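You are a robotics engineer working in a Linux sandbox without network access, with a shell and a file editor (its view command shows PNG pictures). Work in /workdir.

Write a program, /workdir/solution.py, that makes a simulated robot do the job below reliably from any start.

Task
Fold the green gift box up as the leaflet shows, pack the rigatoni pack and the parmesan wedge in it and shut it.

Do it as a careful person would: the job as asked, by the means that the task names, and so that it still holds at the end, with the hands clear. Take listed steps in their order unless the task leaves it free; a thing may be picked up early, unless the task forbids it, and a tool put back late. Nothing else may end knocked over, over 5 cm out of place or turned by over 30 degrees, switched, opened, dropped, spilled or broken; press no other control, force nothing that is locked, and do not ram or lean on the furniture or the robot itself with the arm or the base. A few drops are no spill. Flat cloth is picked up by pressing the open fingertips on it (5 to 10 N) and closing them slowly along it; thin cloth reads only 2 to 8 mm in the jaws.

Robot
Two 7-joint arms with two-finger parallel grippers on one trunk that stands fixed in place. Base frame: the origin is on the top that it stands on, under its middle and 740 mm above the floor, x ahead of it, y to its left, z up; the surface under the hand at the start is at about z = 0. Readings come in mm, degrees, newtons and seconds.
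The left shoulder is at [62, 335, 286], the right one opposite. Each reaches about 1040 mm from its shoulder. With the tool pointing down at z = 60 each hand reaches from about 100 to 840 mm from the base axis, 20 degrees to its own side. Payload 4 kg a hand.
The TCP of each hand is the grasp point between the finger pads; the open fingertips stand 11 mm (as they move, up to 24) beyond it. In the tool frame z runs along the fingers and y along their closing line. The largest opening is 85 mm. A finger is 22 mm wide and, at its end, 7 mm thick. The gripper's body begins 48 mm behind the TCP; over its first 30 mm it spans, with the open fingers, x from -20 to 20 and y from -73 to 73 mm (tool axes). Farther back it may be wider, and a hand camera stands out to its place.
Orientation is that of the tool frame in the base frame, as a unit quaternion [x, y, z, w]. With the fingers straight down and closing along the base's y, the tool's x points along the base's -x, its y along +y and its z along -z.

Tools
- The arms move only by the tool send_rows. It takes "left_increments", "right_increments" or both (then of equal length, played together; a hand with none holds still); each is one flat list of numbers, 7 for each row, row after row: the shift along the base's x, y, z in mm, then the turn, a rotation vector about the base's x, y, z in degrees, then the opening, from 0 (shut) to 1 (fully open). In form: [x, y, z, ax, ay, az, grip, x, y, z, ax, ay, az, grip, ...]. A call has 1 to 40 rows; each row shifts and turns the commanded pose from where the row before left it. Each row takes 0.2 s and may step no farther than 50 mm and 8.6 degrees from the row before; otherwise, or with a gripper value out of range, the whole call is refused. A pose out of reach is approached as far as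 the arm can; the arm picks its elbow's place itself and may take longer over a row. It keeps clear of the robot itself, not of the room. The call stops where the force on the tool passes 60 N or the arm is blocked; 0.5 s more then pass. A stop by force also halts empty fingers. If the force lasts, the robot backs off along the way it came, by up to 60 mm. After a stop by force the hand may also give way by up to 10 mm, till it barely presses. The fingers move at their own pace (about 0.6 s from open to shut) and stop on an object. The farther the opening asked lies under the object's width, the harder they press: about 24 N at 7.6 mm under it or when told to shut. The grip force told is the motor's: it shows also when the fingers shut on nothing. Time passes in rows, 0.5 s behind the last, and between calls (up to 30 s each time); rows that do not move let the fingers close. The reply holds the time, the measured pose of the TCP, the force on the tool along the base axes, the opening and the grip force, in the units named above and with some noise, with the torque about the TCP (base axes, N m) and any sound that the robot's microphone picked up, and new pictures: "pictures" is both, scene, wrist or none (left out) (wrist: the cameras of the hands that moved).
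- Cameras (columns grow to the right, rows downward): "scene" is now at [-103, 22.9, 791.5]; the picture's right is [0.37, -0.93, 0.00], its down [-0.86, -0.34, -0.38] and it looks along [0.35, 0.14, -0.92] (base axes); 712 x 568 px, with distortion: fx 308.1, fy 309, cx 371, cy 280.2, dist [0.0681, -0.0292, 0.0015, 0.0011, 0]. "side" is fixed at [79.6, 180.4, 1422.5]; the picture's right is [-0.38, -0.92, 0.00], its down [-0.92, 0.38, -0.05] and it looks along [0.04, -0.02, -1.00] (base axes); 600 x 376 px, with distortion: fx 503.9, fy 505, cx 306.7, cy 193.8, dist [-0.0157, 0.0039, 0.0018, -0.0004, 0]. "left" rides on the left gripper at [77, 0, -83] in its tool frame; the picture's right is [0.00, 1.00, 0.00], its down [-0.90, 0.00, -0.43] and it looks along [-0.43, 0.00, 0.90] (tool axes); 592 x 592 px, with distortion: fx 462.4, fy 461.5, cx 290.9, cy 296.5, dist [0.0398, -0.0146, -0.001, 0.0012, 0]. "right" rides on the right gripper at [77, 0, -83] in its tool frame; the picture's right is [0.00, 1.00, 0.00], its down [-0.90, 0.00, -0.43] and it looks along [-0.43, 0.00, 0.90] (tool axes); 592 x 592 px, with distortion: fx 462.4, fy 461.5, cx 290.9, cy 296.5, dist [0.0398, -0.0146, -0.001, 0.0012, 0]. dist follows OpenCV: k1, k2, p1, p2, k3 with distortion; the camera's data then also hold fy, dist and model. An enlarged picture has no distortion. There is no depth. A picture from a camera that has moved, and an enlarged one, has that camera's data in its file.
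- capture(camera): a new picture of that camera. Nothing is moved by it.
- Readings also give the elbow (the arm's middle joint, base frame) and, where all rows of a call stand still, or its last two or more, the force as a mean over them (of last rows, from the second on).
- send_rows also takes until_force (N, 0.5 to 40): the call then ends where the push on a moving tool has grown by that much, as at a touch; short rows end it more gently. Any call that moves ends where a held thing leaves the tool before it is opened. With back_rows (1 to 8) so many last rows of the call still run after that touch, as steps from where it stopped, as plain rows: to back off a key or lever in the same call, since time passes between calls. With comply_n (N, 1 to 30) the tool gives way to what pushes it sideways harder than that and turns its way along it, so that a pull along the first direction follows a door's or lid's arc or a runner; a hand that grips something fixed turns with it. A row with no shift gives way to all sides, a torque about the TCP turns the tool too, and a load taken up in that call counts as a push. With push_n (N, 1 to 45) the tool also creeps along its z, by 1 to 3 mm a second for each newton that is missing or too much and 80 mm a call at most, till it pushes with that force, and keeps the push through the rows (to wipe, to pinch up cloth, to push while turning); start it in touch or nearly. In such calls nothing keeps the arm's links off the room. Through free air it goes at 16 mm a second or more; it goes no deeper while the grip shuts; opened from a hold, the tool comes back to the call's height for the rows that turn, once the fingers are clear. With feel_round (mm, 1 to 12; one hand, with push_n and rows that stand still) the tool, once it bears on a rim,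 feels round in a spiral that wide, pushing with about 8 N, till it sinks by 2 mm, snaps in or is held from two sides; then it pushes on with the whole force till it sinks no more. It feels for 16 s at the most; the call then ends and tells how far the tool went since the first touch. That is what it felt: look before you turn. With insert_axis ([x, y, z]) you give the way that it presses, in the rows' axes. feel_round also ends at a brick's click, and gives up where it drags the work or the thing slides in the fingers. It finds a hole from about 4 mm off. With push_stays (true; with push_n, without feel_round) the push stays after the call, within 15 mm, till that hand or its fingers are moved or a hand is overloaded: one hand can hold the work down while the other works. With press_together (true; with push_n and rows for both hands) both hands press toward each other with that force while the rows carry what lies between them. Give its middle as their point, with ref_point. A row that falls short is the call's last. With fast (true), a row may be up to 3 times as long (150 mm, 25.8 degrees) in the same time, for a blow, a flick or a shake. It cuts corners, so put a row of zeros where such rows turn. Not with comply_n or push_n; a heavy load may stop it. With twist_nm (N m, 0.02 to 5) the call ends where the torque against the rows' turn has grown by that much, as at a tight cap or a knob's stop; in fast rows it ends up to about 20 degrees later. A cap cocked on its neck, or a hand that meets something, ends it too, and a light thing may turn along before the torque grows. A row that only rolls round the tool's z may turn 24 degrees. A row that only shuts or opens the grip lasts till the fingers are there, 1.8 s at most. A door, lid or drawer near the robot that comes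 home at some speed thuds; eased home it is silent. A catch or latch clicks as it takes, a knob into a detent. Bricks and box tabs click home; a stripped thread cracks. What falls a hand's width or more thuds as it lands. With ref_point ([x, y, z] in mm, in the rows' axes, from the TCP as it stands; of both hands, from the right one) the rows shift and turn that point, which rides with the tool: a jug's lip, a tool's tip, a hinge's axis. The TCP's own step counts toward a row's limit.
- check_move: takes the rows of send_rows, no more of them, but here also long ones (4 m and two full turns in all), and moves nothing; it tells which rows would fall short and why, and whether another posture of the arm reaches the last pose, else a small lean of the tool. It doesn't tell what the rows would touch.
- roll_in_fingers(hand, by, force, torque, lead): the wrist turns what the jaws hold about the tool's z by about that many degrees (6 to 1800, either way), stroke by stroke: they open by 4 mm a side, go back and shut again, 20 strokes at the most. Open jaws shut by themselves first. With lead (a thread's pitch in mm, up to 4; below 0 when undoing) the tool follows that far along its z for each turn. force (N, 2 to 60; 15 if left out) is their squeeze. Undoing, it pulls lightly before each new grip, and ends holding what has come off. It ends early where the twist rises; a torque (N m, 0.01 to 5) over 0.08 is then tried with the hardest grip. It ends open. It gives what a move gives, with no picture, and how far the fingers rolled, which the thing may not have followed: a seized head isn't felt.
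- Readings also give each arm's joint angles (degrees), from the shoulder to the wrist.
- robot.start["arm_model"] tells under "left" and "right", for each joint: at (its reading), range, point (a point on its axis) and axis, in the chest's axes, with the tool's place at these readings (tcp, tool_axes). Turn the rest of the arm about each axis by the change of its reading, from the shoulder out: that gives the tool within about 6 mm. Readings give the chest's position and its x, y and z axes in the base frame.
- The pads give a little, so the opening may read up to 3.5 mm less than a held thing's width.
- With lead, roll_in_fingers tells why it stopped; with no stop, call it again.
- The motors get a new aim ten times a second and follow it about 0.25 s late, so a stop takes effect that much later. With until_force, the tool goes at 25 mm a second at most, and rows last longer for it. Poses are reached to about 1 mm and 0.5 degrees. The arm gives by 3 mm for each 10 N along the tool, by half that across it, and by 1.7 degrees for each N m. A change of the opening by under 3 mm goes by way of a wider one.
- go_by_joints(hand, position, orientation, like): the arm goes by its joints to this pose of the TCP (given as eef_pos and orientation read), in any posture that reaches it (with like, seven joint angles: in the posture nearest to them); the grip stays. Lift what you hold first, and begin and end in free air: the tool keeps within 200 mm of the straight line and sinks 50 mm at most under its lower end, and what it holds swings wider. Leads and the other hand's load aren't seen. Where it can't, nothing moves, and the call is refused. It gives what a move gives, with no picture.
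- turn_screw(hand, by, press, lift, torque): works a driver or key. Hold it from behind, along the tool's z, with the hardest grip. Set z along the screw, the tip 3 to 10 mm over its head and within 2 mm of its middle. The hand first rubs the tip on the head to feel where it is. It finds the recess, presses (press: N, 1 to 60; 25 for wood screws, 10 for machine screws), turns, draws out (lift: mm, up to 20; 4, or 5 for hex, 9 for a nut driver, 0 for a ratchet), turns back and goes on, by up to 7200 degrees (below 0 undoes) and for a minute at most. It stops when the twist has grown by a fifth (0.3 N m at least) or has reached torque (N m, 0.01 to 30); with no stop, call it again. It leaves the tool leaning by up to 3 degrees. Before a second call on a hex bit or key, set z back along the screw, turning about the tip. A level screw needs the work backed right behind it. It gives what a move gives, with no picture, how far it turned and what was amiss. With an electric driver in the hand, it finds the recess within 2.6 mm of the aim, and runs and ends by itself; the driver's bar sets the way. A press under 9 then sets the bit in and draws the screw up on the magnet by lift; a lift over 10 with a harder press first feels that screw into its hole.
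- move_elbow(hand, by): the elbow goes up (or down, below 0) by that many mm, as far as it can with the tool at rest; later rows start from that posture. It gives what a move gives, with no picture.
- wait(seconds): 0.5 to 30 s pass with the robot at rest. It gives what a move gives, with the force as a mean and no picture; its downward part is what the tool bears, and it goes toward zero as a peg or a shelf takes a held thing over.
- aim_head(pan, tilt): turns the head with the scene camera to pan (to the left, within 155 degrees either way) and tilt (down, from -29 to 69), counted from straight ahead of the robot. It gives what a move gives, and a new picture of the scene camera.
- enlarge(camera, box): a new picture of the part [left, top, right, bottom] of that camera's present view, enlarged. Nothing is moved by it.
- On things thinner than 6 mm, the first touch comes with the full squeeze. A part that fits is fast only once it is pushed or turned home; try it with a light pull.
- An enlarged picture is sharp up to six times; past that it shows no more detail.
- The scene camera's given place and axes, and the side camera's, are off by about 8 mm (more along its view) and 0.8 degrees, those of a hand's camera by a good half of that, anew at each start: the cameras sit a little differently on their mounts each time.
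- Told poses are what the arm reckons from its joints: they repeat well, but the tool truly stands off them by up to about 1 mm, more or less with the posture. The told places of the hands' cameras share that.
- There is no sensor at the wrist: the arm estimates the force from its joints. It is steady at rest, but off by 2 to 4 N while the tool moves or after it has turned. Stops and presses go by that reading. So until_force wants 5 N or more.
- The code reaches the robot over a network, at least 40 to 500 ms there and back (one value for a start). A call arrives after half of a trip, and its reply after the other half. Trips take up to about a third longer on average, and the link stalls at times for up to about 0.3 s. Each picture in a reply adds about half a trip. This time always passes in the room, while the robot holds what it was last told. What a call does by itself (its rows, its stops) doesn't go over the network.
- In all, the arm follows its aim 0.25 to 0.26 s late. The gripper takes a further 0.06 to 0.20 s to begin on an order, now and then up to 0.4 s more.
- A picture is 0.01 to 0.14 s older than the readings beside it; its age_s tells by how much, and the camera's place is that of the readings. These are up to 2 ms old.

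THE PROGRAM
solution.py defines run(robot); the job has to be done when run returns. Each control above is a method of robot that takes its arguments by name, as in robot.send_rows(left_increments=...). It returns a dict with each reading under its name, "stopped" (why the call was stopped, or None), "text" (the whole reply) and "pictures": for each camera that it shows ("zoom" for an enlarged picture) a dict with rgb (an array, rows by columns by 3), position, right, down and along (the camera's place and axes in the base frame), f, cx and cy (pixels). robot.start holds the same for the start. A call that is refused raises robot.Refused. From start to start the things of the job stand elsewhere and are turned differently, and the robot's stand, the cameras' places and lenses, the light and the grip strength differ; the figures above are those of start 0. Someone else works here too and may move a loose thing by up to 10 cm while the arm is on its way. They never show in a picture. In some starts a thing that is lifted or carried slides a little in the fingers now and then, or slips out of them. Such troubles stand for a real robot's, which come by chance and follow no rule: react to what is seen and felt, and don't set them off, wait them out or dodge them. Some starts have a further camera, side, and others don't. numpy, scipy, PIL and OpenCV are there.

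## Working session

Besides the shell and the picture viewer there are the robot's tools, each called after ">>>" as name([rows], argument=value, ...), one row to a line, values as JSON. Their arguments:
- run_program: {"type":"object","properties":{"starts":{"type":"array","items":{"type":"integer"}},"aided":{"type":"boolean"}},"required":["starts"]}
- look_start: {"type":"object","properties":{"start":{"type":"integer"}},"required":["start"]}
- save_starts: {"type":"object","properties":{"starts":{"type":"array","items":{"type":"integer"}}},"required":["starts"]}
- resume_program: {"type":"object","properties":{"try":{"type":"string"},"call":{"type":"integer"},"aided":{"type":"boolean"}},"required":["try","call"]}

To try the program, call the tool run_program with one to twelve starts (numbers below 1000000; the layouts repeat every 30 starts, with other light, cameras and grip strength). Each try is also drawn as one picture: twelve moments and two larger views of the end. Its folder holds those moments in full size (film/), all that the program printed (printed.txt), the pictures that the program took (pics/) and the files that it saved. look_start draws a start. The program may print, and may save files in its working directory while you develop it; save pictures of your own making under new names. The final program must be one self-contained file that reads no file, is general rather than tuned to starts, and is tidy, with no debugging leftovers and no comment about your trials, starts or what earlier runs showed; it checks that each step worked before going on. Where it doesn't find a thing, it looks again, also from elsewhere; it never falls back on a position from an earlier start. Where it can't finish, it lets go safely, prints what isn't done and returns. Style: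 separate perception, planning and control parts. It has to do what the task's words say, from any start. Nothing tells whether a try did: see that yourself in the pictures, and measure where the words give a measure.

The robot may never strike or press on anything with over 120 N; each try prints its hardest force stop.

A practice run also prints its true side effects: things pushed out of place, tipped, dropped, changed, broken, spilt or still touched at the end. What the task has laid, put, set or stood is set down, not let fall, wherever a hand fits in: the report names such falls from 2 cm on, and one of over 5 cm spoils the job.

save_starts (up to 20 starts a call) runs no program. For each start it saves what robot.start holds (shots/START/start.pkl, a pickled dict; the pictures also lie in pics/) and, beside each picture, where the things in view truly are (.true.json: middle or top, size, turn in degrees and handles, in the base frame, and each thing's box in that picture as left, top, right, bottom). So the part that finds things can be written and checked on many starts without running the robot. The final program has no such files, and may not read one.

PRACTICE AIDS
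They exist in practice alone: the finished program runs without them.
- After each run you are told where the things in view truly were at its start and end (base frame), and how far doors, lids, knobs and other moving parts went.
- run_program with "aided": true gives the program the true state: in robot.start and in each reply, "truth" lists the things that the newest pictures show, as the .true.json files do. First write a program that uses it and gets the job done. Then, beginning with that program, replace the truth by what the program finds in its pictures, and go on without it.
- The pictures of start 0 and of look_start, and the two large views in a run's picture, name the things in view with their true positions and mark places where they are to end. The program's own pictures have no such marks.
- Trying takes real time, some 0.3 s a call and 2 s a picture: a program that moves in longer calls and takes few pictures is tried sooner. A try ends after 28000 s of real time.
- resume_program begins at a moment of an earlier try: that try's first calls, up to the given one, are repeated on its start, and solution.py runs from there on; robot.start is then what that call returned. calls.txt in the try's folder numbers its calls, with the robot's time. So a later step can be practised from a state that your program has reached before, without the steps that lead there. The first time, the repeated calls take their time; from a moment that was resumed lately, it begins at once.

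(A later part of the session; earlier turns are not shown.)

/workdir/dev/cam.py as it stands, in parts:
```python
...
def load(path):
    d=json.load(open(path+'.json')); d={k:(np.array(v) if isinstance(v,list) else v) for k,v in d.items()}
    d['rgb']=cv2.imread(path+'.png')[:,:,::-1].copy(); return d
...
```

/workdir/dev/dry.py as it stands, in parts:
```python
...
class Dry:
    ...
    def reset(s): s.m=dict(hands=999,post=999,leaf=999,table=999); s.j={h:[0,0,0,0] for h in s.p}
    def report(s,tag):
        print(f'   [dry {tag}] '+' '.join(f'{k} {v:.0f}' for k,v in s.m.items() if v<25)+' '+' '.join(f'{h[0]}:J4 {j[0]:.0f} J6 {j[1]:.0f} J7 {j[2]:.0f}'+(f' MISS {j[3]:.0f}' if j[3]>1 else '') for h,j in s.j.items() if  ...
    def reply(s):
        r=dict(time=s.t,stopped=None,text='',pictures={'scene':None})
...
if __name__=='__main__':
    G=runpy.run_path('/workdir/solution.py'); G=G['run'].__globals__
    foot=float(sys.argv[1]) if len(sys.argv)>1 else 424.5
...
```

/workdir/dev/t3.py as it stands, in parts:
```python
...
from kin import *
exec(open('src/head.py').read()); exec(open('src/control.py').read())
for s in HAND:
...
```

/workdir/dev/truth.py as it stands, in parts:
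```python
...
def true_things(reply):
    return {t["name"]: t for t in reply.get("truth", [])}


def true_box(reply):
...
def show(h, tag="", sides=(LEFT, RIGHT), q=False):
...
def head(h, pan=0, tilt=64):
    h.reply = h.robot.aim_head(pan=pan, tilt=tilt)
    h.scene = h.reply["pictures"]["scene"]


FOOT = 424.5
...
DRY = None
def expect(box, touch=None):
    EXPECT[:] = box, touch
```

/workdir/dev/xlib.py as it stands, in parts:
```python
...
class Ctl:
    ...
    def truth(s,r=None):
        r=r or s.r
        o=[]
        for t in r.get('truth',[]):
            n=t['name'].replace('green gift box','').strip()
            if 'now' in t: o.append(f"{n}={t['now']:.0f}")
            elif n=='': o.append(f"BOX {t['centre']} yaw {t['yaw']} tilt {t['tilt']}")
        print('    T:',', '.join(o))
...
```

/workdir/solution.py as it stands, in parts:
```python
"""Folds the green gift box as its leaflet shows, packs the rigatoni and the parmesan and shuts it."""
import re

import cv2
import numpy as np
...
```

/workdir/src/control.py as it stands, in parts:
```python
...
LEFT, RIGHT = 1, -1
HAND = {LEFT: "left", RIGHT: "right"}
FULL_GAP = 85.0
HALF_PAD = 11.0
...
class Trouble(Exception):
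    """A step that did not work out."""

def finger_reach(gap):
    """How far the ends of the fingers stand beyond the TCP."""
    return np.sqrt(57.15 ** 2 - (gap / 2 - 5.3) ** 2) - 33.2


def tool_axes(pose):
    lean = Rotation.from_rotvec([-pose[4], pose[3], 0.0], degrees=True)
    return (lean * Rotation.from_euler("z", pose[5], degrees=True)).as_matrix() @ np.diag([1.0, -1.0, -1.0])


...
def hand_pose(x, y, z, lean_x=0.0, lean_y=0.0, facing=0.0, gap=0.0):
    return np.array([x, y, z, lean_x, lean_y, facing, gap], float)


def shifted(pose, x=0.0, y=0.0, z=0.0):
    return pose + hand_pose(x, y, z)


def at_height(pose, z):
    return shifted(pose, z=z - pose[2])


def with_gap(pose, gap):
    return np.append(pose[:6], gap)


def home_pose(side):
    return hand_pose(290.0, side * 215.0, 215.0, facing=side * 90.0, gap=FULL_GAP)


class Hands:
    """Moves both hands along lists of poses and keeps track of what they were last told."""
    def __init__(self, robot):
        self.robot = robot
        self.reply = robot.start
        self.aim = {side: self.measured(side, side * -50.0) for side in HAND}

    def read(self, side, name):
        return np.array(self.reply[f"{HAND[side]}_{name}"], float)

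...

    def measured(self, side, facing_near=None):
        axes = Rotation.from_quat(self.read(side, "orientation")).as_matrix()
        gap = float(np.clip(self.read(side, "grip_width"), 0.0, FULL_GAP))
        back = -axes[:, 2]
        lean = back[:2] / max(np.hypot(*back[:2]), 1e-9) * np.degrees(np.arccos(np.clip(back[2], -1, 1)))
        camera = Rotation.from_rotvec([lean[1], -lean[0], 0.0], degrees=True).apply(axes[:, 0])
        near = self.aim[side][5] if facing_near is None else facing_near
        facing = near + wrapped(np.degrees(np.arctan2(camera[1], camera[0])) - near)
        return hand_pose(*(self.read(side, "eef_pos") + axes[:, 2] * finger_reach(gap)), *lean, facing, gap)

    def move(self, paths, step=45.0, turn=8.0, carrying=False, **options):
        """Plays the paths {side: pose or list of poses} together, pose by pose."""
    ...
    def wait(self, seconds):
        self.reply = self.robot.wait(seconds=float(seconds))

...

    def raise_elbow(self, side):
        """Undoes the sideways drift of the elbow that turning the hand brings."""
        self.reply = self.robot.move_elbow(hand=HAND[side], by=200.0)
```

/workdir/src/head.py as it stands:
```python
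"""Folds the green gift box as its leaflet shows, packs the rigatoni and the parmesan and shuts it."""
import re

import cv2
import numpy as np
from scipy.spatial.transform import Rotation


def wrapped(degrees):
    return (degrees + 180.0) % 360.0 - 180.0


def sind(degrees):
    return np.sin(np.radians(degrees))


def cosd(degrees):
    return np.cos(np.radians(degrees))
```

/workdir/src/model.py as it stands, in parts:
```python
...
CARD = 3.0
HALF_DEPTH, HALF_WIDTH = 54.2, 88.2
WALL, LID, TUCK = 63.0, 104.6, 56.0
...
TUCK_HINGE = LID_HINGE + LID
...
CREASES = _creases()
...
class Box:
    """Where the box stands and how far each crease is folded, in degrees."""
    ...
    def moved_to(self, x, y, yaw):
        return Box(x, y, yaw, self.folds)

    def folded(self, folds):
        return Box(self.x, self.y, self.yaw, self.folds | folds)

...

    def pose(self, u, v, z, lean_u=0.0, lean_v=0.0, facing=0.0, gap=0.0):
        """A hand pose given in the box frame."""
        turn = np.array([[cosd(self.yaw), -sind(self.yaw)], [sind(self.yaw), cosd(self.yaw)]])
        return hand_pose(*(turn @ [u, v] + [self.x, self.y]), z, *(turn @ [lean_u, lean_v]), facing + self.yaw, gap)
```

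```bash
cd /workdir
python3 - <<'E'
import json,glob,numpy as np
for n in range(30):
    T={}
    for f in sorted(glob.glob(f'shots/{n}/pics/*.true.json')):
        t=json.load(open(f))
        for x in (t if isinstance(t,list) else t.get('things',t)): T[x['name']]=x
    b=T['green gift box']; y=(b['yaw']+90+180)%360-180; c=np.array(b['centre'][:2]); e=c+277*np.array([np.cos(np.radians(y)),np.sin(np.radians(y))])
    g=lambda k:(tuple(int(v) for v in T[k]['centre'][:2]),int(T[k]['yaw'])) if k in T else None
    print(n,c.astype(int),int(y),'T',e.astype(int),'leaf',g('leaflet'),'rig',g('rigatoni pack'),'par',g('parmesan wedge'))
E
sed -n '/^def run/,$p' runs/019_start4/solution.py | head -40
```

```text
0 [137 143] -29 T [379   8] leaf ((501, 77), -87) rig ((251, 497), -178) par ((159, -188), -145)
1 [120 131] -10 T [392  82] leaf ((506, 148), -88) rig ((305, 305), -30) par ((346, -131), -43)
2 [ 78 164] 22 T [334 267] leaf ((501, 176), -90) rig ((286, 429), 54) par ((264, -80), -147)
3 [109 151] -5 T [384 126] leaf ((502, 109), -87) rig ((300, 367), -123) par ((379, -241), 117)
4 [136 -31] 0 T [413 -31] leaf ((521, 35), -88) rig ((317, 268), -164) par ((370, -218), 100)
5 [ 108 -162] 14 T [376 -94] leaf ((503, -150), -83) rig ((198, 126), 94) par ((285, -415), -40)
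6 [ 67 163] -32 T [301  16] leaf ((512, 99), -87) rig ((323, 267), 166) par ((299, -153), -101)
7 [ 80 157] -1 T [356 152] leaf ((519, 221), -91) rig ((180, 429), 73) par ((362, -162), -107)
8 [ 38 162] -11 T [309 109] leaf ((466, 205), -88) rig ((193, 416), 119) par ((143, -113), -157)
9 [ 107 -149] 4 T [ 383 -129] leaf ((508, 30), -93) rig ((154, 175), -40) par ((382, -307), 172)
10 [ 47 159] 5 T [322 183] leaf ((473, 143), -88) rig ((186, 439), 18) par ((281, -80), -31)
11 [126 158] 28 T [370 288] leaf ((504, 92), -98) rig ((398, 475), -42) par ((177, -127), 35)
12 [128 131] -18 T [391  45] leaf ((505, 181), -89) rig ((298, 370), -100) par ((367, -130), 98)
13 [123  89] 3 T [399 103] leaf ((504, 54), -88) rig ((312, 318), -93) par ((240, -366), -131)
14 [102 167] -36 T [326   4] leaf ((506, 81), -83) rig ((324, 333), -68) par ((221, -122), 177)
15 [145 161] -35 T [371   2] leaf ((511, -94), -92) rig ((391, 250), -79) par ((159, -95), 110)
16 [136 -46] -7 T [410 -79] leaf ((531, 18), -89) rig ((283, 262), 167) par ((338, -267), -98)
17 [ 103 -149] 6 T [ 378 -120] leaf ((507, 0), -85) rig ((184, 210), -173) par ((286, -342), -35)
18 [ 110 -117] 2 T [ 386 -107] leaf ((519, -194), -92) rig ((177, 226), -142) par ((292, -472), -169)
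19 [141 154] -25 T [392  36] leaf ((530, 205), -89) rig ((230, 464), 98) par ((148, -103), -172)
20 [ 35 166] 27 T [281 291] leaf ((472, 250), -89) rig ((206, 456), 115) par ((304, -52), -62)
21 [152 156] 31 T [389 298] leaf ((527, 166), -91) rig ((409, 495), 40) par ((381, -88), 97)
22 [135 137] -18 T [398  51] leaf ((533, 152), -90) rig ((195, 451), -147) par ((144, -143), 147)
23 [ 62 170] 16 T [328 246] leaf ((520, 135), -91) rig ((354, 444), 5) par ((312, -145), -100)
24 [ 48 167] 32 T [282 313] leaf ((468, 176), -85) rig ((318, 478), 77) par ((306, -4), 88)
25 [ 118 -140] 14 T [386 -72] leaf ((515, -27), -92) rig ((265, 148), 104) par ((322, -323), 74)
26 [  65 -173] 4 T [ 341 -153] leaf ((505, -201), -85) rig ((395, 155), 17) par ((262, -402), 26)
27 [ 152 -148] 34 T [381   6] leaf ((516, 34), -87) rig ((256, 202), 121) par ((401, -357), -98)
28 [  91 -164] 14 T [359 -96] leaf ((531, -246), -89) rig ((400, 57), -6) par ((254, -401), -39)
29 [100 176] 8 T [374 214] leaf ((516, 63), -88) rig ((367, 356), 12) par ((275, -83), 1)
def run(robot):
    h = Hands(robot)
    h.scene = robot.start['pictures']['scene']
    box = true_box(h.reply)
    H, P = RIGHT, LEFT
    goal = box.moved_to(FOOT - 278 - 38, 85, 0)
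    for u in (165, 75):
        drag = lambda b, z: b.pose(u, 0, z, facing=H * 60, gap=65)
        h.move({H: [at_height(h.aim[H], max(30, h.aim[H][2])), drag(box, 30), drag(box, 10)]}); h.move({H: drag(box, -2.5)}, step=5)
        h.move({H: drag(goal, -2.5) + (drag(goal, -1) - drag(box, -1)) * 0.25}, step=3); expect(goal); show(h, 'drag', [H])
        box = true_box(h.reply)
    hold = lambda b, z: b.pose(140, H * 10, z, lean_v=H * 25, facing=H * 90, gap=0)
    h.move({H: [at_height(h.aim[H], 20), hold(box, 14)]}); h.move({H: hold(box, -1)}, step=6); show(h, 'hold', [H])
    box = true_box(h.reply)
    V = P * 25
    def grip(out, up, gap=85, lean=2.7): return box.pose(TUCK_HINGE + out - gap / 2 * cosd(lean), V, up + gap / 2 * sind(lean), lean_u=lean, facing=P * -90, gap=gap)
    h.move({P: [box.pose(TUCK_HINGE + 20, 150, 200, facing=P * -90, gap=85), grip(TUCK + 5, 60), grip(TUCK + 5, 8)]})
    h.move({P: [grip(TUCK + 5, -0.7), grip(TUCK - 4, -0.7), *(grip(*p) for p in lifting_arc(TUCK, range(3, 28, 3), 6.5))]}, step=4); show(h, 'lift27', [P])
    h.move({P: [grip(TUCK + 4, 22), grip(TUCK + 4, 0.5)]}, step=10); show(h, 'let go', [P])
    h.move({P: [grip(*(p - [0, 7.5])) for p in lifting_arc(TUCK, range(8, 49, 5), 5)]}, step=5); show(h, 'lift48', [P])
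    h.move({P: grip(20, 36)}, step=5); show(h, 'push20', [P])
    h.move({P: [grip(12, 36, 60), grip(2, 36, 36, 2)]}, step=5); show(h, 'push2', [P])
    h.move({P: [grip(2, 11, 16, 0), grip(1.5, 11, 0, 0)]}, step=8); h.move({P: h.aim[P]}); show(h, 'pinched')
    goal = box.moved_to(FOOT - 255, 85, 0)
    h.move({H: [at_height(h.aim[H], 25), goal.pose(35, H * 190, 40, facing=H * 60)]})
    def pinch(b, back, lid, lean=0, extra=0):
        u, z = chain_end(back, lid) + 9.5 * np.array([sind(lean), cosd(lean)]) + extra * np.array([cosd(back), sind(back)])
        return b.pose(u, V, z, lean_u=lean, facing=P * -90)
    h.move({P: pinch(goal, 0, 1)}, step=10); expect(goal); show(h, 'pulled', [P])
    box = true_box(h.reply)
    h.move({H: [box.pose(35, H * 190, 10, facing=H * 60)]}); h.move({H: box.pose(35, H * 190, -3, facing=H * 60)}, step=6)
    for leg in ([(5, 8), (20, 14), (40, 18)], [(55, 20), (70, 22, -5), (85, 24, -10), (100, 26, -15)],
                [(85, 20, -10), (70, 12), (55, 3, 10), (45, 0, 15), (35, 0, 18, 3), (25, 0, 18, 3)], [(30, -18, 18)], [(38, -35, 18)], [(45, -50, 15)]):
        h.move({P: [pinch(box, *a) for a in leg]}, step=20); show(h, str(leg[-1]), [P])
    snap(h)
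```

```bash
cd /workdir; cut -c1-200 runs/020_start4/printed.txt; sed -n '/^def run/,$p' runs/020_start4/solution.py | sed -n 6,20p | cut -c1-260; cut -c1-220 runs/019_start4/printed.txt | head -12
```

```text
up t=85 |l e=[ 1.5 -0.4  1.2] F=[ 1 -4  1] w=3.0 | 164.8,85.2,1.0,t0 B65 L22 T4
open t=86 |l e=[1.  0.4 1.2] F=[ 0 -2  1] w=36.1 | 164.7,85.1,1.1,t0 B64 L20 T32
down t=88 |l e=[0.9 0.7 0.1] F=[ 0 -3  0] w=36.1 | 164.7,85.3,1.0,t0 B66 L20 T32
deep t=90 |l e=[ 0.3  0.4 -0.4] F=[-2 -1  0] w=3.4 | 164.6,85.2,1.1,t0 B65 L21 T5
(90, 0) t=92 |l e=[ 1.9 -0.   0.1] F=[ 1 -4 -1] w=3.0 | 164.9,85.1,1.0,t0 B82 L10 rO-2 rI1
(120, 0) t=93 |l e=[ 3.4 -0.2  5.6] F=[ 1 -2 13] w=4.6 | 164.0,85.2,1.2,t0 B98 T-7
(150, -10) t=95 |l e=[-0.1 -1.3  7.8] F=[-7 -2 19] w=3.0 | 163.9,85.1,1.2,t0 B140 L-38 lEb-4 rEb-4
(168, -15) t=96 |l e=[-4.9 -2.2 16.1] F=[-16   1  47] w=4.2 | 163.9,85.1,1.1,t0 B146 L-34 T-6 lEb-16 rEb-16
(90, 0) t=103 |l e=[ 0.3 -0.2 -0.1] F=[-3 -6 -1] w=3.0 | 167.9,86.1,0.1,t0 B92 L-4 T2 lEb-25 rEb-25 rO-3 rS1 rI2
free t=107 |l e=[0.8 0.7 0.4] F=[ 0 -2  0] w=70.3 | 167.8,86.1,0.1,t0 B84 L-16 T20 lEb-25 rEb-25
    h.aim[P][6] = 0; h.aim[H][2] = -3; h.aim[H][6] = 0
    box = Box(168, 86, 0); expect(box)
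    def pinch(b, back, lid, lean=0, depth=9.5, gap=0, du=0):
        u, z = chain_end(back, lid) + depth * np.array([sind(lean), cosd(lean)])
        return b.pose(u + du, V, z, lean_u=lean, facing=P * -90, gap=gap)
    h.move({P: [pinch(box, *a) for a in [(5, 8), (20, 12), (42, 14), (65, 25)]]}, step=20); show(h, 'up', [P])
    h.move({P: [pinch(box, 63, 27, 0, 9.5, 36, -16)]}, step=6); show(h, 'open', [P])
    h.move({P: [pinch(box, 63, 27, 0, -11.5, 36, -16)]}, step=6); show(h, 'down', [P])
    h.move({P: [pinch(box, 63, 27, 0, -11.5, 14, -5), pinch(box, 63, 27, 0, -11.5, 0)]}, step=5); h.move({P: h.aim[P]}); show(h, 'deep', [P])
    for leg in ([(75, 0), (90, 0)], [(105, 0), (120, 0)], [(135, -5), (150, -10)], [(160, -15), (168, -15)]):
        h.move({P: [pinch(box, b, 90 - lean - b, lean, -11.5) for b, lean in leg]}, step=10); show(h, str(leg[-1]), [P])
    h.wait(3); snap(h)
    for leg in ([(150, -10), (135, -5), (120, 0), (105, 0), (90, 0)],):
        h.move({P: [pinch(box, b, 90 - lean - b, lean, -11.5) for b, lean in leg]}, step=10); show(h, str(leg[-1]), [P])
    h.move({P: with_gap(h.aim[P], 70)}); h.move({P: shifted(h.aim[P], z=90)}); h.wait(1); show(h, 'free', [P]); snap(h)
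drag t=46 |r e=[0.6 1.  6. ] F=[-1  6  3] w=60.8 | 108.0,66.3,5.1,t0 
drag t=51 |r e=[ 2.3 -2.6  5.3] F=[ 0 -5 10] w=66.5 | 107.8,73.5,4.4,t0 
hold t=55 |r e=[ 1.4 -0.3  8.2] F=[-2 -3 21] w=0.0 | 107.8,73.9,4.4,t0 
lift27 t=65 |l e=[ 3.1 -0.1 -0.1] F=[ 6 -2 -2] w=85.5 | 107.5,73.3,4.6,t0 T25
let go t=66 |l e=[-1.1 -0.3 -0.1] F=[-2 -3  2] w=85.1 | 107.5,73.3,4.6,t0 T6
lift48 t=69 |l e=[ 3.7 -0.1  0.6] F=[ 5 -1  1] w=85.5 | 107.5,73.3,4.6,t0 T44
push20 t=70 |l e=[ 1.9 -0.8  0.6] F=[ 5 -2  2] w=85.5 | 107.5,73.3,4.6,t0 T67
push2 t=72 |l e=[ 0.1 -0.  -1.4] F=[ 1 -1 -4] w=36.5 | 107.5,73.3,4.6,t0 T88
pinched t=74 |l e=[-1.9 -1.5  1.6] F=[-4 -1  7] w=3.0 |r e=[ 1.2 -0.   8.2] F=[-3 -3 19] w=0.0 | 107.5,73.3,4.6,t0 T90
pulled t=78 |l e=[-1.5 -0.5 -0.3] F=[-2 -3  0] w=2.7 | 168.0,86.1,-0.0,t0 T90
(40, 18) t=83 |l e=[-0.6  0.4  0.6] F=[2 0 1] w=3.0 | 164.9,85.2,0.8,t0 B42 L13 T36
(100, 26, -15) t=86 |l e=[-2.  -1.6  1.7] F=[-3 -5  5] w=3.0 | 164.9,85.2,0.8,t0 B96 L30 T-21 rO-1
```

```bash
cd /workdir; python3 - <<'E'
s=open('src/control.py').read()
s=s.replace("""        self.aim = {side: self.measured(side, side * -50.0) for side in HAND}
""","""        self.aim = {side: self.measured(side, self._facing_by_joints(side)) for side in HAND}

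    def _facing_by_joints(self, side):
        x, y = self.read(side, "eef_pos")[:2] - shoulder(side)[:2]
        return np.degrees(np.arctan2(y, x)) - side * self.read(side, "joint angles")[6]
""")
s=s.replace("""def finger_reach(gap):""","""def shoulder(side):
    return np.array([62.0, side * 335.0, 286.0])


def finger_reach(gap):""")
s=s.replace('''def home_pose(side):''','''def withdrawn(pose, by):
    """The pose drawn back along the fingers."""
    return shifted(pose, *(-by * tool_axes(pose)[:, 2]))


def home_pose(side):''')
s=s.replace('''    def measured(self, side, facing_near=None):''','''    def width(self, side):
        return float(self.read(side, "grip_width"))

    def give(self, side):
        """How far the fingers stand off their aim, which tells what pushes on them."""
        return (self.measured(side) - self.aim[side])[:3]

    def measured(self, side, facing_near=None):''')
s=s[:s.index("    def raise_elbow")].rstrip()+"\n\n\n"
open('src/control.py','w').write(s)
s=open('src/model.py').read()
s=s.replace('''    def pose(self, u, v, z,''','''    def local(self, point):
        """A point of the base frame in the box frame."""
        x, y = point[0] - self.x, point[1] - self.y
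        return np.array([x * cosd(self.yaw) + y * sind(self.yaw), y * cosd(self.yaw) - x * sind(self.yaw), point[2]])

    def pose(self, u, v, z,''')
open('src/model.py','w').write(s)
E
cat > src/plan.py <<'E'
# ---------------------------------------------------------------------------------------------
# Planning: hand poses and paths
# ---------------------------------------------------------------------------------------------
def on_flap(radius, angle):
    """(out, up) from its crease of a point on the underside of a flap folded by `angle`."""
    return np.array([radius * cosd(angle) + CARD / 2 * sind(angle),
                     radius * sind(angle) + CARD / 2 * (1 - cosd(angle))])


def lifting_arc(length, angles, squeeze):
    """(out, up) of fingers that press `squeeze` mm into a flap's edge and raise it."""
    return [on_flap(length, a) - squeeze * np.array([cosd(a), sind(a) / 2]) for a in angles]


def flap_pose(box, flap, side, out, up, v=0.0, gap=FULL_GAP):
    """The sides of both fingers toward the front wall or the tuck flap, `out` from its crease."""
    _, (hinge, _), (way, _) = CREASES[flap]
    return box.pose(hinge + way * (out + HALF_PAD), v, up, lean_u=way * 1.5, facing=side * -180.0, gap=gap)


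def lid_pose(box, side, back, lid, lean=0.0, depth=-9.5, gap=0.0, du=0.0):
    """The fingers `depth` below the tuck flap's crease, with the back wall and the lid folded by these angles."""
    u = HALF_DEPTH + WALL * cosd(back) + LID * cosd(back + lid) - depth * sind(lean)
    z = CARD / 2 + WALL * sind(back) + LID * sind(back + lid) - depth * cosd(lean)
    return box.pose(u + du, side * 25.0, z, lean_u=lean, facing=side * -90.0, gap=gap)


E
cat > src/steps.py <<'E'
# ---------------------------------------------------------------------------------------------
# The steps of the job
# ---------------------------------------------------------------------------------------------
def press_down(hands, side, pose, via=(), depth=4.0):
    """Sets shut fingers on the card at `pose` and leaves them pressing."""
    hands.move({side: [*via, at_height(pose, 16.0)]})
    hands.move({side: at_height(pose, -depth)}, step=7)


def feel_edge(hands, side, box, flap, length):
    """Finds the table and the edge of a flat flap by touch: (height of the table, length of the flap)."""
    def at(out, up):
        return flap_pose(box, flap, side, out, up)

    way = CREASES[flap][2][0]
    hands.move({side: [at(length + 8, 5.0), at(length + 8, -1.5)]}, step=7)
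    table = hands.measured(side)[2] - 0.2
    for out in length - np.array([4.0, 7.0, 10.0]):
        hands.move({side: [at_height(hands.aim[side], table), at(out, table)]}, step=4)
        short = way * (box.local(hands.measured(side))[0] - box.local(hands.aim[side])[0])
        if short > 2.2:
            return table, out + short
    raise Trouble(f"the edge of the {flap} was not felt")


def raise_flap(hands, side, box, flap, length):
    """Lifts a flat flap by its edge till it stays off the table, then gets behind it and stands it up."""
    def at(point):
        return flap_pose(box, flap, side, *point)

    way = CREASES[flap][2][0]
    for _ in range(4):
        table, felt = feel_edge(hands, side, box, flap, length)
        hands.move({side: [at(p + [0, table]) for p in lifting_arc(felt, range(0, 33, 4), 3.5)]}, step=6)
        held = way * (box.local(hands.measured(side))[0] - box.local(hands.aim[side])[0])
        show(hands, f'{flap} table {table:.1f} felt {felt:.1f} held {held:.1f}', [side])  # dev
        if held > 1.3:
            break
        hands.move({side: at([felt + 8, 30.0])}, step=12)
    else:
        raise Trouble(f"the {flap} slipped off the fingers")
    hands.move({side: [at(p + [0, table]) for p in lifting_arc(felt, (36, 40, 44), 3.5)]}, step=6)
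    hands.move({side: [at([felt + 5, 38.0]), at([felt + 5, 2.0])]}, step=12)
    show(hands, 'let go', [side])  # dev
    hands.move({side: [at(p - [0, 10]) for p in lifting_arc(felt, range(12, 53, 8), 2.5)]}, step=6)
    show(hands, 'again', [side])  # dev
    hands.move({side: [at([20.0, length - 20]), at([CARD / 2, length - 18])]}, step=7)


def stand_up_tuck(hands, box, side):
    """Raises the tuck flap and leaves it pinched by `side`, as a handle for the whole blank."""
    other = -side
    hold = box.pose(135.0, other * 25.0, 0.0, lean_v=other * 25.0, facing=other * 90.0)
    press_down(hands, other, hold, via=[at_height(hold, max(60.0, hands.aim[other][2]))])
    show(hands, 'hold', [other])  # dev
    above = flap_pose(box, "tuck", side, TUCK + 8, 120.0)
    hands.move({side: [box.pose(TUCK_HINGE + 40, side * 130.0, 200.0, facing=side * -150.0, gap=FULL_GAP), above,
                       at_height(above, 10.0)]})
    raise_flap(hands, side, box, "tuck", TUCK)
    hands.move({side: [flap_pose(box, "tuck", side, *on_flap(40.0, a)) for a in (100, 110, 120)]}, step=8)
    hands.move({side: [flap_pose(box, "tuck", side, 10.0, 45.0), flap_pose(box, "tuck", side, 25.0, 75.0)]}, step=15)
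    show(hands, 'tuck up', [side])  # dev
    hands.move({side: [lid_pose(box, side, 0, 0, depth=-75.0, gap=70.0, du=20.0),
                       lid_pose(box, side, 0, 0, depth=-28.0, gap=70.0, du=15.0)]})
    hands.move({side: [lid_pose(box, side, 0, 0, depth=-28.0, gap=20.0), lid_pose(box, side, 0, 0, gap=16.0),
                       *[lid_pose(box, side, 0, 0)] * 3]}, step=8)
    show(hands, 'pinched')  # dev
    if not 1.0 < hands.width(side) < 7.0:
        raise Trouble("the tuck flap is not between the fingers")
    hands.move({other: withdrawn(hands.aim[other], 45.0)})


def fold_back(hands, box, side):
    """With the tuck flap pinched: creases the back wall well past upright and brings it back."""
    other = -side
    hold = box.pose(35.0, other * 185.0, 0.0, facing=other * 60.0)
    press_down(hands, other, hold, via=[at_height(hold, 45.0)], depth=5.0)
    hands.move({side: [lid_pose(box, side, *angles) for angles in ((5, 8), (20, 12), (42, 14), (65, 22))]}, step=20)
    show(hands, 'up', [side])  # dev
    hands.move({side: [lid_pose(box, side, 65, 22, gap=36.0, du=-16.0),
                       lid_pose(box, side, 65, 22, depth=12.0, gap=36.0, du=-16.0),
                       lid_pose(box, side, 65, 22, depth=12.0, gap=14.0, du=-5.0),
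                       *[lid_pose(box, side, 65, 22, depth=12.0)] * 3]}, step=6)
    show(hands, 'deep', [side])  # dev
    if not 1.0 < hands.width(side) < 8.0:
        raise Trouble("the lid is not between the fingers")
    for leg in ([(78, 8, 8), (90, -5, 12), (105, -20, 10)], [(122, -32, 2), (136, -40, -5)], [(150, -48, -10)], [(158, -52, -13)]):
        hands.move({side: [lid_pose(box, side, *angles, depth=12.0) for angles in leg]}, step=10)
        show(hands, str(leg[-1]), [side])  # dev
    hands.wait(15)
    show(hands, 'held', [side])  # dev
    hands.move({side: [lid_pose(box, side, *angles, depth=12.0)
                       for angles in ((140, -44, -6), (120, -32, 2), (104, -22, 8), (90, -12, 12))]}, step=10)
    hands.move({other: [at_height(hands.aim[other], 40.0), home_pose(other)]})


def carry_by_lid(hands, goal, side):
    there = lid_pose(goal, side, 90, -12, 12, depth=12.0)
    hands.move({side: [shifted(hands.aim[side], z=4.0), shifted(there, z=4.0), there]}, step=12)
    show(hands, 'carried', [side])  # dev
    hands.move({side: [with_gap(there, 60.0)] * 2 + [withdrawn(with_gap(there, 60.0), 80.0)]})


def fold_front(hands, box, side):
    """Raises the front wall and creases it well past upright."""
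    other = -side
    above = flap_pose(box, "front", side, WALL + 8, 200.0)
    hands.move({side: [box.pose(-40.0, side * 30.0, 265.0, facing=side * -120.0, gap=FULL_GAP), above,
                       at_height(above, 10.0)]})
    hold = box.pose(25.0, other * 30.0, 0.0, lean_u=-5.0, lean_v=other * 25.0, facing=side * 180.0)
    press_down(hands, other, hold, depth=5.0,
               via=[box.pose(20.0, other * 200.0, 170.0, facing=side * 150.0), withdrawn(hold, 110.0)])
    show(hands, 'hold', [other], q=True)  # dev
    raise_flap(hands, side, box, "front", WALL - 1)
    for leg in ([(90, 25, 60), (100, 50, 30), (115, 50, 30), (130, 50, 30)], [(140, 50, 30)], [(148, 50, 30)], [(156, 50, 30)]):
        hands.move({side: [flap_pose(box, "front", side, *on_flap(48.0, a), v=side * v, gap=gap) for a, v, gap in leg]}, step=7)
        show(hands, str(leg[-1]), [side])  # dev
    hands.wait(15)
    show(hands, 'held', [side])  # dev
    hands.move({side: [*(flap_pose(box, "front", side, *on_flap(48.0, a), v=side * 50.0, gap=30.0) for a in (135, 115, 95, 75)),
                       flap_pose(box, "front", side, 16.0, 90.0, v=side * 50.0, gap=30.0)]}, step=12)
    hands.move({other: withdrawn(hands.aim[other], 100.0)})


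E
cat > dev/mk.sh <<'E'
#!/bin/bash
cd /workdir; cat src/head.py src/control.py src/model.py src/plan.py src/steps.py dev/truth.py - > solution.py; python3 -c "import ast;ast.parse(open('solution.py').read())"
E
dev/mk.sh <<'E'
def run(robot):
    h = Hands(robot)
    head(h)
    S = LEFT
    if not DRY:
        # park rigatoni
        t = true_things(h.reply)['rigatoni pack']; f = wrapped(t['yaw'] + 180)
        g = hand_pose(*t['centre'][:2], 4, facing=f, gap=85)
        h.move({LEFT: [at_height(g, 100), g]}); h.move({LEFT: [with_gap(g, 0)] * 4})
        g = hand_pose(345, 345, 5, facing=0)
        h.move({LEFT: [at_height(h.aim[LEFT], 40), at_height(g, 40), g]}, step=20); h.move({LEFT: [with_gap(g, 85)] * 3 + [at_height(with_gap(g, 85), 150)]})
        t = true_things(h.reply)['parmesan wedge']; f = wrapped(t['yaw'] + 180)
        g = hand_pose(*t['centre'][:2], 4, facing=f, gap=85)
        h.move({RIGHT: [at_height(g, 100), g]}); h.move({RIGHT: [with_gap(g, 0)] * 4}); show(h, 'parm')
        g = hand_pose(345, -345, 5, facing=0)
        h.move({RIGHT: [at_height(h.aim[RIGHT], 40), at_height(g, 40), g]}, step=20); h.move({RIGHT: [with_gap(g, 85)] * 3 + [at_height(with_gap(g, 85), 150)]})
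    box = true_box(h.reply)
    goal = box.moved_to(FOOT - 75 - 277, 40, 0)
    for _ in range(2):
        drag = lambda b, z: b.pose(150, 0, z, facing=-S * 60, gap=65)
        h.move({-S: [at_height(h.aim[-S], max(30, h.aim[-S][2])), drag(box, 30), drag(box, 10)]}); h.move({-S: drag(box, -2.5)}, step=5)
        h.move({-S: shifted(drag(box, -2.5), 1.25 * (goal.x - box.x), 1.25 * (goal.y - box.y))}, step=3); expect(goal); show(h, 'drag', [-S])
        box = true_box(h.reply)
        if np.hypot(box.x - goal.x, box.y - goal.y) < 20: break
    h.move({-S: at_height(h.aim[-S], 40)})
    box = true_box(h.reply)
    stand_up_tuck(h, box, S)
    box = Box(FOOT - 255, S * 85, 0)
    h.move({S: lid_pose(box, S, 0, 1)}, step=10); expect(box); show(h, 'pulled', [S])
    fold_back(h, box, S)
    box = Box(min(300, FOOT - 85), S * 55, 0)
    carry_by_lid(h, box, S); expect(box.folded({'back': 86, 'lid': -16, 'tuck': 20}), ['floor', 'front']); show(h, 'free', [S])
    fold_front(h, box, S); show(h, 'F done')
E
python3 dev/dry.py; python3 dev/dry.py 355 | grep -v '\] *$'
```

```text
   [dry drag]  
   [dry hold]  r:J4 143 J6 33 J7 138
   [dry drag] post 17 
   [dry hold] post 11 r:J4 145 J6 56 J7 151 MISS 84Traceback (most recent call last):
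  File "/workdir/dev/dry.py", line 101, in <module>
    G['run'](robot); print('time',round(robot.t))
    ~~~~~~~~^^^^^^^
  File "/workdir/solution.py", line 522, in run
    stand_up_tuck(h, box, S)
    ~~~~~~~~~~~~~^^^^^^^^^^^
  File "/workdir/solution.py", line 356, in stand_up_tuck
    raise_flap(hands, side, box, "tuck", TUCK)
    ~~~~~~~~~~^^^^^^^^^^^^^^^^^^^^^^^^^^^^^^^^
  File "/workdir/solution.py", line 330, in raise_flap
    table, felt = feel_edge(hands, side, box, flap, length)
                  ~~~~~~~~~^^^^^^^^^^^^^^^^^^^^^^^^^^^^^^^^
  File "/workdir/solution.py", line 320, in feel_edge
    raise Trouble(f"the edge of the {flap} was not felt")
<run_path>.Trouble: the edge of the tuck was not felt
Traceback (most recent call last):
  File "/workdir/dev/dry.py", line 101, in <module>
    G['run'](robot); print('time',round(robot.t))
    ~~~~~~~~^^^^^^^
  File "/workdir/solution.py", line 522, in run
    stand_up_tuck(h, box, S)
    ~~~~~~~~~~~~~^^^^^^^^^^^
  File "/workdir/solution.py", line 356, in stand_up_tuck
    raise_flap(hands, side, box, "tuck", TUCK)
    ~~~~~~~~~~^^^^^^^^^^^^^^^^^^^^^^^^^^^^^^^^
  File "/workdir/solution.py", line 330, in raise_flap
    table, felt = feel_edge(hands, side, box, flap, length)
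                  ~~~~~~~~~^^^^^^^^^^^^^^^^^^^^^^^^^^^^^^^^
  File "/workdir/solution.py", line 320, in feel_edge
    raise Trouble(f"the edge of the {flap} was not felt")
<run_path>.Trouble: the edge of the tuck was not felt
```

```bash
cd /workdir; python3 - <<'E'
s=open('dev/dry.py').read()
s=s.replace("G=runpy.run_path('/workdir/solution.py'); G=G['run'].__globals__","""import re
    src=re.sub(r'if .*:  # dry','if True:',open('/workdir/solution.py').read()).replace('raise Trouble(','_ = Trouble(')
    G={}; exec(compile(src,'solution.py','exec'),G); G['ARGS']=[float(a) for a in sys.argv[2:]]""")
s=s.replace("""        print(f'   [dry {tag}] '+' '.join(""","""        o=(' '.join(""").replace("""or j[3]>1)); s.reset()""","""or j[3]>1)); s.reset()
        if o.strip(): print(f'  [{tag}]',o)""")
open('dev/dry.py','w').write(s)
s=open('src/steps.py').read()
s=s.replace("if short > 2.2:","if short > 2.2:  # dry").replace("if held > 1.3:","if held > 1.3:  # dry")
s=s.replace("box.pose(135.0, other * 25.0, 0.0, lean_v=other * 25.0, facing=other * 90.0)","box.pose(165.0, other * 30.0, 0.0, lean_v=other * 20.0, facing=other * 90.0)")
open('src/steps.py','w').write(s)
E
sed -n '/^def run/,$p' solution.py | sed 's/FOOT - 75 - 277, 40/FOOT - 55 - 277, 60/' > /tmp/run.py; dev/mk.sh < /tmp/run.py; python3 dev/dry.py; python3 dev/dry.py 355
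```

```text
  [tuck table -1.7 felt 52.0 held -0.0] leaf 24 
  [tuck up] hands -19 
  [pinched] hands 3 
  [pulled] hands -4 leaf 18 
  [up] leaf 18 r:J4 139 J6 20 J7 130
  [(150, -48, -10)]  l:J4 139 J6 38 J7 8
  [(158, -52, -13)]  l:J4 140 J6 36 J7 20
  [carried]  l:J4 139 J6 67 J7 64
  [let go] hands 18 
  [again] hands 14 
  [(130, 50, 30)] hands -14 
  [(156, 50, 30)] hands 22 
time 143
  [hold]  r:J4 138 J6 34 J7 146
  [tuck table -1.7 felt 52.0 held 0.0] leaf 24 
  [tuck up] hands -19 
  [pinched] hands 3 
  [pulled] hands -4 leaf 18 r:J4 139 J6 5 J7 143
  [up] leaf 18 r:J4 145 J6 17 J7 142
  [(150, -48, -10)] post 18 l:J4 138 J6 40 J7 23
  [(158, -52, -13)] post 14 l:J4 139 J6 39 J7 34
  [carried] post 16 l:J4 139 J6 66 J7 68 r:J4 142 J6 57 J7 137
  [hold] post 15 r:J4 137 J6 57 J7 169
  [front table -1.7 felt 58.0 held -0.0] post 12 
  [let go] hands 18 post 18 
  [again] hands 14 post 20 
  [(130, 50, 30)] hands -14 
  [(156, 50, 30)] hands 22 
  [F done]  l:J4 140 J6 29 J7 119 r:J4 137 J6 14 J7 169
time 147
```

```bash
cd /workdir; python3 - <<'E'
s=open('src/steps.py').read()
s=s.replace("""    hands.move({side: [at([20.0, length - 20]), at([CARD / 2, length - 18])]}, step=7)
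""","""    hands.move({side: [flap_pose(box, flap, side, 20.0, length - 20, aside=0.6),
                       flap_pose(box, flap, side, CARD / 2, length - 18, aside=1.0)]}, step=7)
""")
s=s.replace("""*on_flap(40.0, a)) for a in (100, 110, 120)]""","""*on_flap(40.0, a), aside=1.0) for a in (100, 110, 120)]""")
s=s.replace("""[flap_pose(box, "tuck", side, 10.0, 45.0), flap_pose(box, "tuck", side, 25.0, 75.0)]""","""[flap_pose(box, "tuck", side, *point, aside=1.0) for point in ((10.0, 45.0), (25.0, 75.0))]""")
s=s.replace("""    hands.move({other: withdrawn(hands.aim[other], 45.0)})
""","""    hands.move({other: shifted(withdrawn(hands.aim[other], 45.0), y=other * 110.0)})
""")
s=s.replace("""    for leg in ([(90, 25, 60), (100, 50, 30), (115, 50, 30), (130, 50, 30)], [(140, 50, 30)], [(148, 50, 30)], [(156, 50, 30)]):
        hands.move({side: [flap_pose(box, "front", side, *on_flap(48.0, a), v=side * v, gap=gap) for a, v, gap in leg]}, step=7)""","""    for leg in ((100, 115, 130), (140,), (148,), (156,)):
        hands.move({side: [flap_pose(box, "front", side, *on_flap(48.0, a), aside=1.0) for a in leg]}, step=7)""")
s=s.replace("""*on_flap(48.0, a), v=side * 50.0, gap=30.0) for a in (135, 115, 95, 75)),
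                       flap_pose(box, "front", side, 16.0, 90.0, v=side * 50.0, gap=30.0)]""","""*on_flap(48.0, a), aside=1.0) for a in (135, 115, 95, 75)),
                       flap_pose(box, "front", side, 16.0, 90.0, aside=1.0)]""")
open('src/steps.py','w').write(s)
s=open('src/plan.py').read()
s=s.replace('''def flap_pose(box, flap, side, out, up, v=0.0, gap=FULL_GAP):
    """The sides of both fingers toward the front wall or the tuck flap, `out` from its crease."""''','''def flap_pose(box, flap, side, out, up, aside=0.0):
    """The sides of both fingers toward the front wall or the tuck flap, `out` from its crease.
    As `aside` goes to 1 the fingers draw together on their own side, to leave room for the other hand."""''')
s=s.replace("""    return box.pose(hinge + way * (out + HALF_PAD), v, up, lean_u=way * 1.5, facing=side * -180.0, gap=gap)""","""    return box.pose(hinge + way * (out + HALF_PAD), side * 44.0 * aside, up, lean_u=way * 1.5, lean_v=side * 4.0 * aside,
                    facing=side * -180.0, gap=FULL_GAP - 70.0 * aside)""")
open('src/plan.py','w').write(s)
E
dev/mk.sh < /tmp/run.py; python3 dev/dry.py;  python3 dev/dry.py 355
```

```text
  [tuck table -1.7 felt 52.0 held -0.0] leaf 24 
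  [tuck up] hands 24 
  [pinched] hands 6 
  [pulled] leaf 18 r:J4 145 J6 6 J7 129
  [up] leaf 18 r:J4 144 J6 21 J7 102
  [(150, -48, -10)]  l:J4 138 J6 38 J7 7
  [(158, -52, -13)]  l:J4 140 J6 36 J7 21
  [carried]  l:J4 139 J6 67 J7 63
  [hold]  r:J4 133 J6 57 J7 171
  [let go] hands 18 
  [again] hands 14 
  [130] hands 15 
  [156] hands 24 
  [F done]  l:J4 139 J6 26 J7 112 r:J4 133 J6 9 J7 171
time 144
  [hold]  r:J4 138 J6 34 J7 146
  [tuck table -1.7 felt 52.0 held 0.0] leaf 24 
  [tuck up] hands 24 
  [pinched] hands 6 
  [pulled] leaf 18 r:J4 145 J6 66 J7 142 MISS 48
  [up] leaf 18 r:J4 145 J6 66 J7 51 MISS 54
  [(150, -48, -10)] post 18 l:J4 138 J6 40 J7 23
  [(158, -52, -13)] post 14 l:J4 139 J6 39 J7 35
  [carried] post 16 l:J4 139 J6 66 J7 66 r:J4 141 J6 87 J7 36
  [hold] post 15 leaf 20 r:J4 145 J6 117 J7 175 MISS 126
  [front table -1.7 felt 58.0 held -0.0] post 12 
  [let go] hands 18 post 18 
  [again] hands 14 post 20 
  [130] hands 15 l:J4 141 J6 17 J7 115
  [156] hands 24 
  [F done]  l:J4 142 J6 25 J7 116 r:J4 137 J6 15 J7 175
time 148
```

```bash
cd /workdir; python3 - <<'E'
s=open('src/steps.py').read()
s=s.replace("""    hands.move({other: shifted(withdrawn(hands.aim[other], 45.0), y=other * 110.0)})
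""","""    hands.move({other: [withdrawn(hands.aim[other], 30.0), hand_pose(215.0, other * 105.0, 50.0, facing=other * 60.0)]})
""")
s=s.replace("box.pose(35.0, other * 185.0, 0.0, facing=other * 60.0)","box.pose(35.0, other * 185.0, 0.0, lean_u=6.0, facing=other * 60.0)")
s=s.replace("lean_v=other * 25.0, facing=side * 180.0)","lean_v=other * 25.0, facing=side * 168.0)")
s=s.replace("box.pose(165.0, other * 30.0, 0.0, lean_v=other * 20.0","box.pose(160.0, other * 32.0, 0.0, lean_v=other * 21.0")
open('src/steps.py','w').write(s)
E
dev/mk.sh < /tmp/run.py; python3 dev/dry.py;  python3 dev/dry.py 355
```

```text
  [tuck table -1.7 felt 52.0 held -0.0] leaf 24 
  [pinched] hands 12 
  [pulled] hands 5 leaf 18 
  [up] leaf 18 
  [(150, -48, -10)]  l:J4 138 J6 38 J7 7
  [(158, -52, -13)]  l:J4 140 J6 36 J7 21
  [carried]  l:J4 139 J6 67 J7 63
  [front table -1.7 felt 58.0 held 0.0] hands 25 
  [let go] hands 17 
  [again] hands 13 
  [130] hands 12 
  [F done]  l:J4 139 J6 26 J7 112
time 143
  [hold]  r:J4 140 J6 34 J7 147
  [tuck table -1.7 felt 52.0 held 0.0] leaf 24 
  [pinched] hands 12 
  [pulled] hands 5 leaf 18 r:J4 141 J6 22 J7 144
  [up] leaf 18 r:J4 142 J6 21 J7 131
  [(150, -48, -10)] post 18 l:J4 138 J6 40 J7 23
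  [(158, -52, -13)] post 14 l:J4 139 J6 39 J7 35
  [carried] post 16 l:J4 139 J6 66 J7 66 r:J4 140 J6 57 J7 130
  [hold] post 15 
  [front table -1.7 felt 58.0 held -0.0] hands 25 post 12 
  [let go] hands 17 post 18 
  [again] hands 13 post 20 
  [130] hands 12 l:J4 141 J6 17 J7 115
  [F done]  l:J4 142 J6 25 J7 116
time 148
```

>>> resume_program(try="010_start4", call=4, aided=true)

```text
start 4: the program crashed; ended at 183 s after 63 calls; force stops 0; side effects: gift box front is still touched; gift box back is still touched; picture: runs/027_start4/film.png
truly, at the start (base frame, mm): green gift box middle [136.0, -31.0, 2.0], turned -90.0 degrees; rigatoni pack middle [317.0, 268.0, 10.0], turned -164.0 degrees; green gift box inside top [140.0, -31.0, 3.0], turned -90.0 degrees; parmesan wedge middle [370.0, -218.0, 9.0], turned 100.0 degrees; leaflet middle [521.0, 35.0, 133.0], turned -88.0 degrees; green gift box left lid wing middle [306.0, 70.0, 2.0], turned to 0.0 degrees (shut 90.0, open 0.0); green gift box tuck flap middle [386.0, -30.0, 2.0], turned to -0.0 degrees (shut 90.0, open 0.0); green gift box left back ear middle [220.0, 78.0, 2.0], turned to 0.0 degrees (shut 90.0, open 0.0); green gift box right lid wing middle [306.0, -131.0, 2.0], turned to 0.0 degrees (shut 90.0, open 0.0); green gift box lid middle [306.0, -30.0, 2.0], turned to -0.0 degrees (shut 90.0, open 0.0); green gift box back wall middle [222.0, -31.0, 2.0], turned to -0.0 degrees (shut 90.0, open 0.0); green gift box left inner wall middle [136.0, 158.0, 2.0], turned to 0.0 degrees (shut 90.0, open 0.0); green gift box left wall top middle [136.0, 124.0, 2.0], turned to 0.0 degrees (shut 90.0, open 0.0); green gift box right back ear middle [221.0, -139.0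, 2.0], turned to 0.0 degrees (shut 90.0, open 0.0); green gift box left outer wall middle [136.0, 89.0, 2.0], turned to -0.0 degrees (shut 90.0, open 0.0)
truly, at the end (base frame, mm): green gift box middle [241.0, 63.0, 2.0], turned -89.0 degrees; rigatoni pack middle [347.0, 345.0, 10.0], turned -180.0 degrees; green gift box inside top [245.0, 63.0, 3.0], turned -89.0 degrees; parmesan wedge middle [345.0, -346.0, 9.0], turned 180.0 degrees; green gift box front wall middle [156.0, 62.0, 2.0], turned to -0.0 degrees (shut 90.0, open 0.0); green gift box back wall middle [327.0, 65.0, 2.0], turned to -0.0 degrees (shut 90.0, open 0.0); green gift box right back ear middle [327.0, -44.0, 2.0], turned to 1.0 degrees (shut 90.0, open 0.0); green gift box right lid wing middle [394.0, -34.0, 42.0], turned to 1.4 degrees (shut 90.0, open 0.0); green gift box lid middle [392.0, 66.0, 41.0], turned to 49.5 degrees (shut 90.0, open 0.0); green gift box right front ear middle [159.0, -47.0, 2.0], turned to 0.2 degrees (shut 90.0, open 0.0); green gift box right outer wall middle [244.0, -57.0, 2.0], turned to 0.3 degrees (shut 90.0, open 0.0); green gift box left front ear middle [155.0, 171.0, 2.0], turned to 0.7 degrees (shut 90.0, open 0.0); green gift box right wall top middle [244.0, -91.0, 2.0], turned to -0.4 degrees (shut 90.0, open 0.0); green gift box left outer wall middle [239.0, 183.0, 2.0], turned to 0.2 degrees (shut 90.0, open 0.0); green gift box tuck flap middle [446.0, 67.0, 101.0], turned to -3.8 degrees (shut 90.0, open 0.0); green gift box left back ear middle [323.0, 174.0, 2.0], turned to 0.4 degrees (shut 90.0, open 0.0)
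truly, parts that move: green gift box left lid wing turns from 90 (shut) to 0 (open) degrees: 0 at the start, 0 to 0.5 on the way, 0.5 at the end; green gift box tuck flap turns from 90 (shut) to 0 (open) degrees: -0 at the start, -56.6 to 114 on the way, -3.8 at the end; green gift box left back ear turns from 90 (shut) to 0 (open) degrees: 0 at the start, 0 to 0.4 on the way, 0.4 at the end; green gift box right lid wing turns from 90 (shut) to 0 (open) degrees: 0 at the start, 0 to 1.4 on the way, 1.4 at the end; green gift box lid turns from 90 (shut) to 0 (open) degrees: -0 at the start, -0 to 90.6 on the way, 49.5 at the end; green gift box back wall turns from 90 (shut) to 0 (open) degrees: -0 at the start, -0.1 to 71.3 on the way, -0 at the end; green gift box left inner wall turns from 90 (shut) to 0 (open) degrees: 0 at the start, 0 to 0 on the way, 0 at the end; green gift box left wall top turns from 90 (shut) to 0 (open) degrees: 0 at the start, 0 to 0 on the way, 0 at the end
tuck table 0.5 felt 56.2 held 0.5 t=94 |l e=[ 0.4  0.7 -0. ] F=[ 0  0 -2] w=84.7 | 93.5,46.1,4.3,t0 rEb1
tuck table 0.5 felt 56.1 held 3.2 t=101 |l e=[ 3.1  0.6 -0.3] F=[ 5 -1 -2] w=84.7 | 93.4,45.9,4.3,t0 T31 rEb1
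let go t=104 |l e=[ 0.5  0.6 -0.5] F=[-2  0 -1] w=84.7 | 93.4,45.9,4.3,t0 T16 rEb1
again t=106 |l e=[ 2.   0.7 -0.8] F=[ 3  2 -4] w=84.7 | 93.4,45.9,4.3,t0 T51 rEb1
tuck up t=113 |l e=[0.8 0.9 0.4] F=[-1 -1 -3] w=14.4 | 92.9,45.1,4.9,t0 T56 rEb1
pinched t=119 |l e=[-1.3 -0.3 -0.4] F=[-6 -3  0] w=3.0 |r e=[-0.3  1.2 10.5] F=[-3  0 22] w=0.0 | 93.2,45.7,4.7,t0 T89 rEb1
pulled t=124 |l e=[-0.   0.8 -0.2] F=[-2 -4  0] w=2.7 | 170.0,87.0,0.3,t0 L1 T89 rEb1
up t=129 |l e=[0.9 0.7 1.2] F=[ 1 -2  2] w=3.0 | 167.8,86.6,0.8,t0 B71 L10 T9 rEb1
deep t=133 |l e=[ 1.  -0.   0.6] F=[-3 -2  2] w=3.0 | 168.0,86.6,0.7,t0 B27 L74 T-11 rEb1
(105, -20, 10) t=134 |l e=[ 0.5  0.5 -0.1] F=[ 0 -4  1] w=3.0 | 167.9,86.7,0.7,t0 B46 L76 T-41 rEb1
(136, -40, -5) t=136 |l e=[0.3 0.2 0.7] F=[ 0 -4  2] w=3.0 | 167.8,86.8,0.8,t0 B59 L84 T-47 rEb1 rO-1
(150, -48, -10) t=138 |l e=[ 1.4 -0.3  0.9] F=[-1 -7  2] w=3.0 | 167.9,86.7,0.8,t0 B65 L88 T-53 rEb1 rO-2
(158, -52, -13) t=139 |l e=[ 1.1 -0.4  0.6] F=[ 1 -4  1] w=3.0 | 168.0,86.7,0.7,t1 B70 L90 T-56 rEb1 rO-2
held t=154 |l e=[ 0.9 -0.5  0.4] F=[ 0 -4  2] w=3.0 | 167.9,87.1,0.8,t0 B70 L91 T-57 rEb1 rO-2
carried t=163 |l e=[ 1.1  0.8 -0.2] F=[-2 -4  1] w=2.7 | 248.9,57.7,0.3,t3 B33 L52 T-4 rEb1 rO-2
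free t=164 |l e=[ 0.6  0.3 -0.1] F=[-1 -3 -2] w=60.4 | 247.6,57.5,0.4,t0 B33 L51 T-4 rEb1
hold t=178 |r e=[ 1.4 -0.1  8.5] F=[-1  0 18] w=0.0 q=[ 20  44 -31 131 -24 -12 153] | 241.6,63.3,1.1,t3 B2 L50 T-4 rEb1 rW1
Traceback (most recent call last):
  File "solution.py", line 531, in run
    fold_front(h, box, S); show(h, 'F done')
    ~~~~~~~~~~^^^^^^^^^^^
  File "solution.py", line 414, in fold_front
    raise_flap(hands, side, box, "front", WALL - 1)
    ~~~~~~~~~~^^^^^^^^^^^^^^^^^^^^^^^^^^^^^^^^^^^^^
  File "solution.py", line 332, in raise_flap
    table, felt = feel_edge(hands, side, box, flap, length)
                  ~~~~~~~~~^^^^^^^^^^^^^^^^^^^^^^^^^^^^^^^^
  File "solution.py", line 322, in feel_edge
    raise Trouble(f"the edge of the {flap} was not felt")
<run_path>.Trouble: the edge of the front was not felt
```

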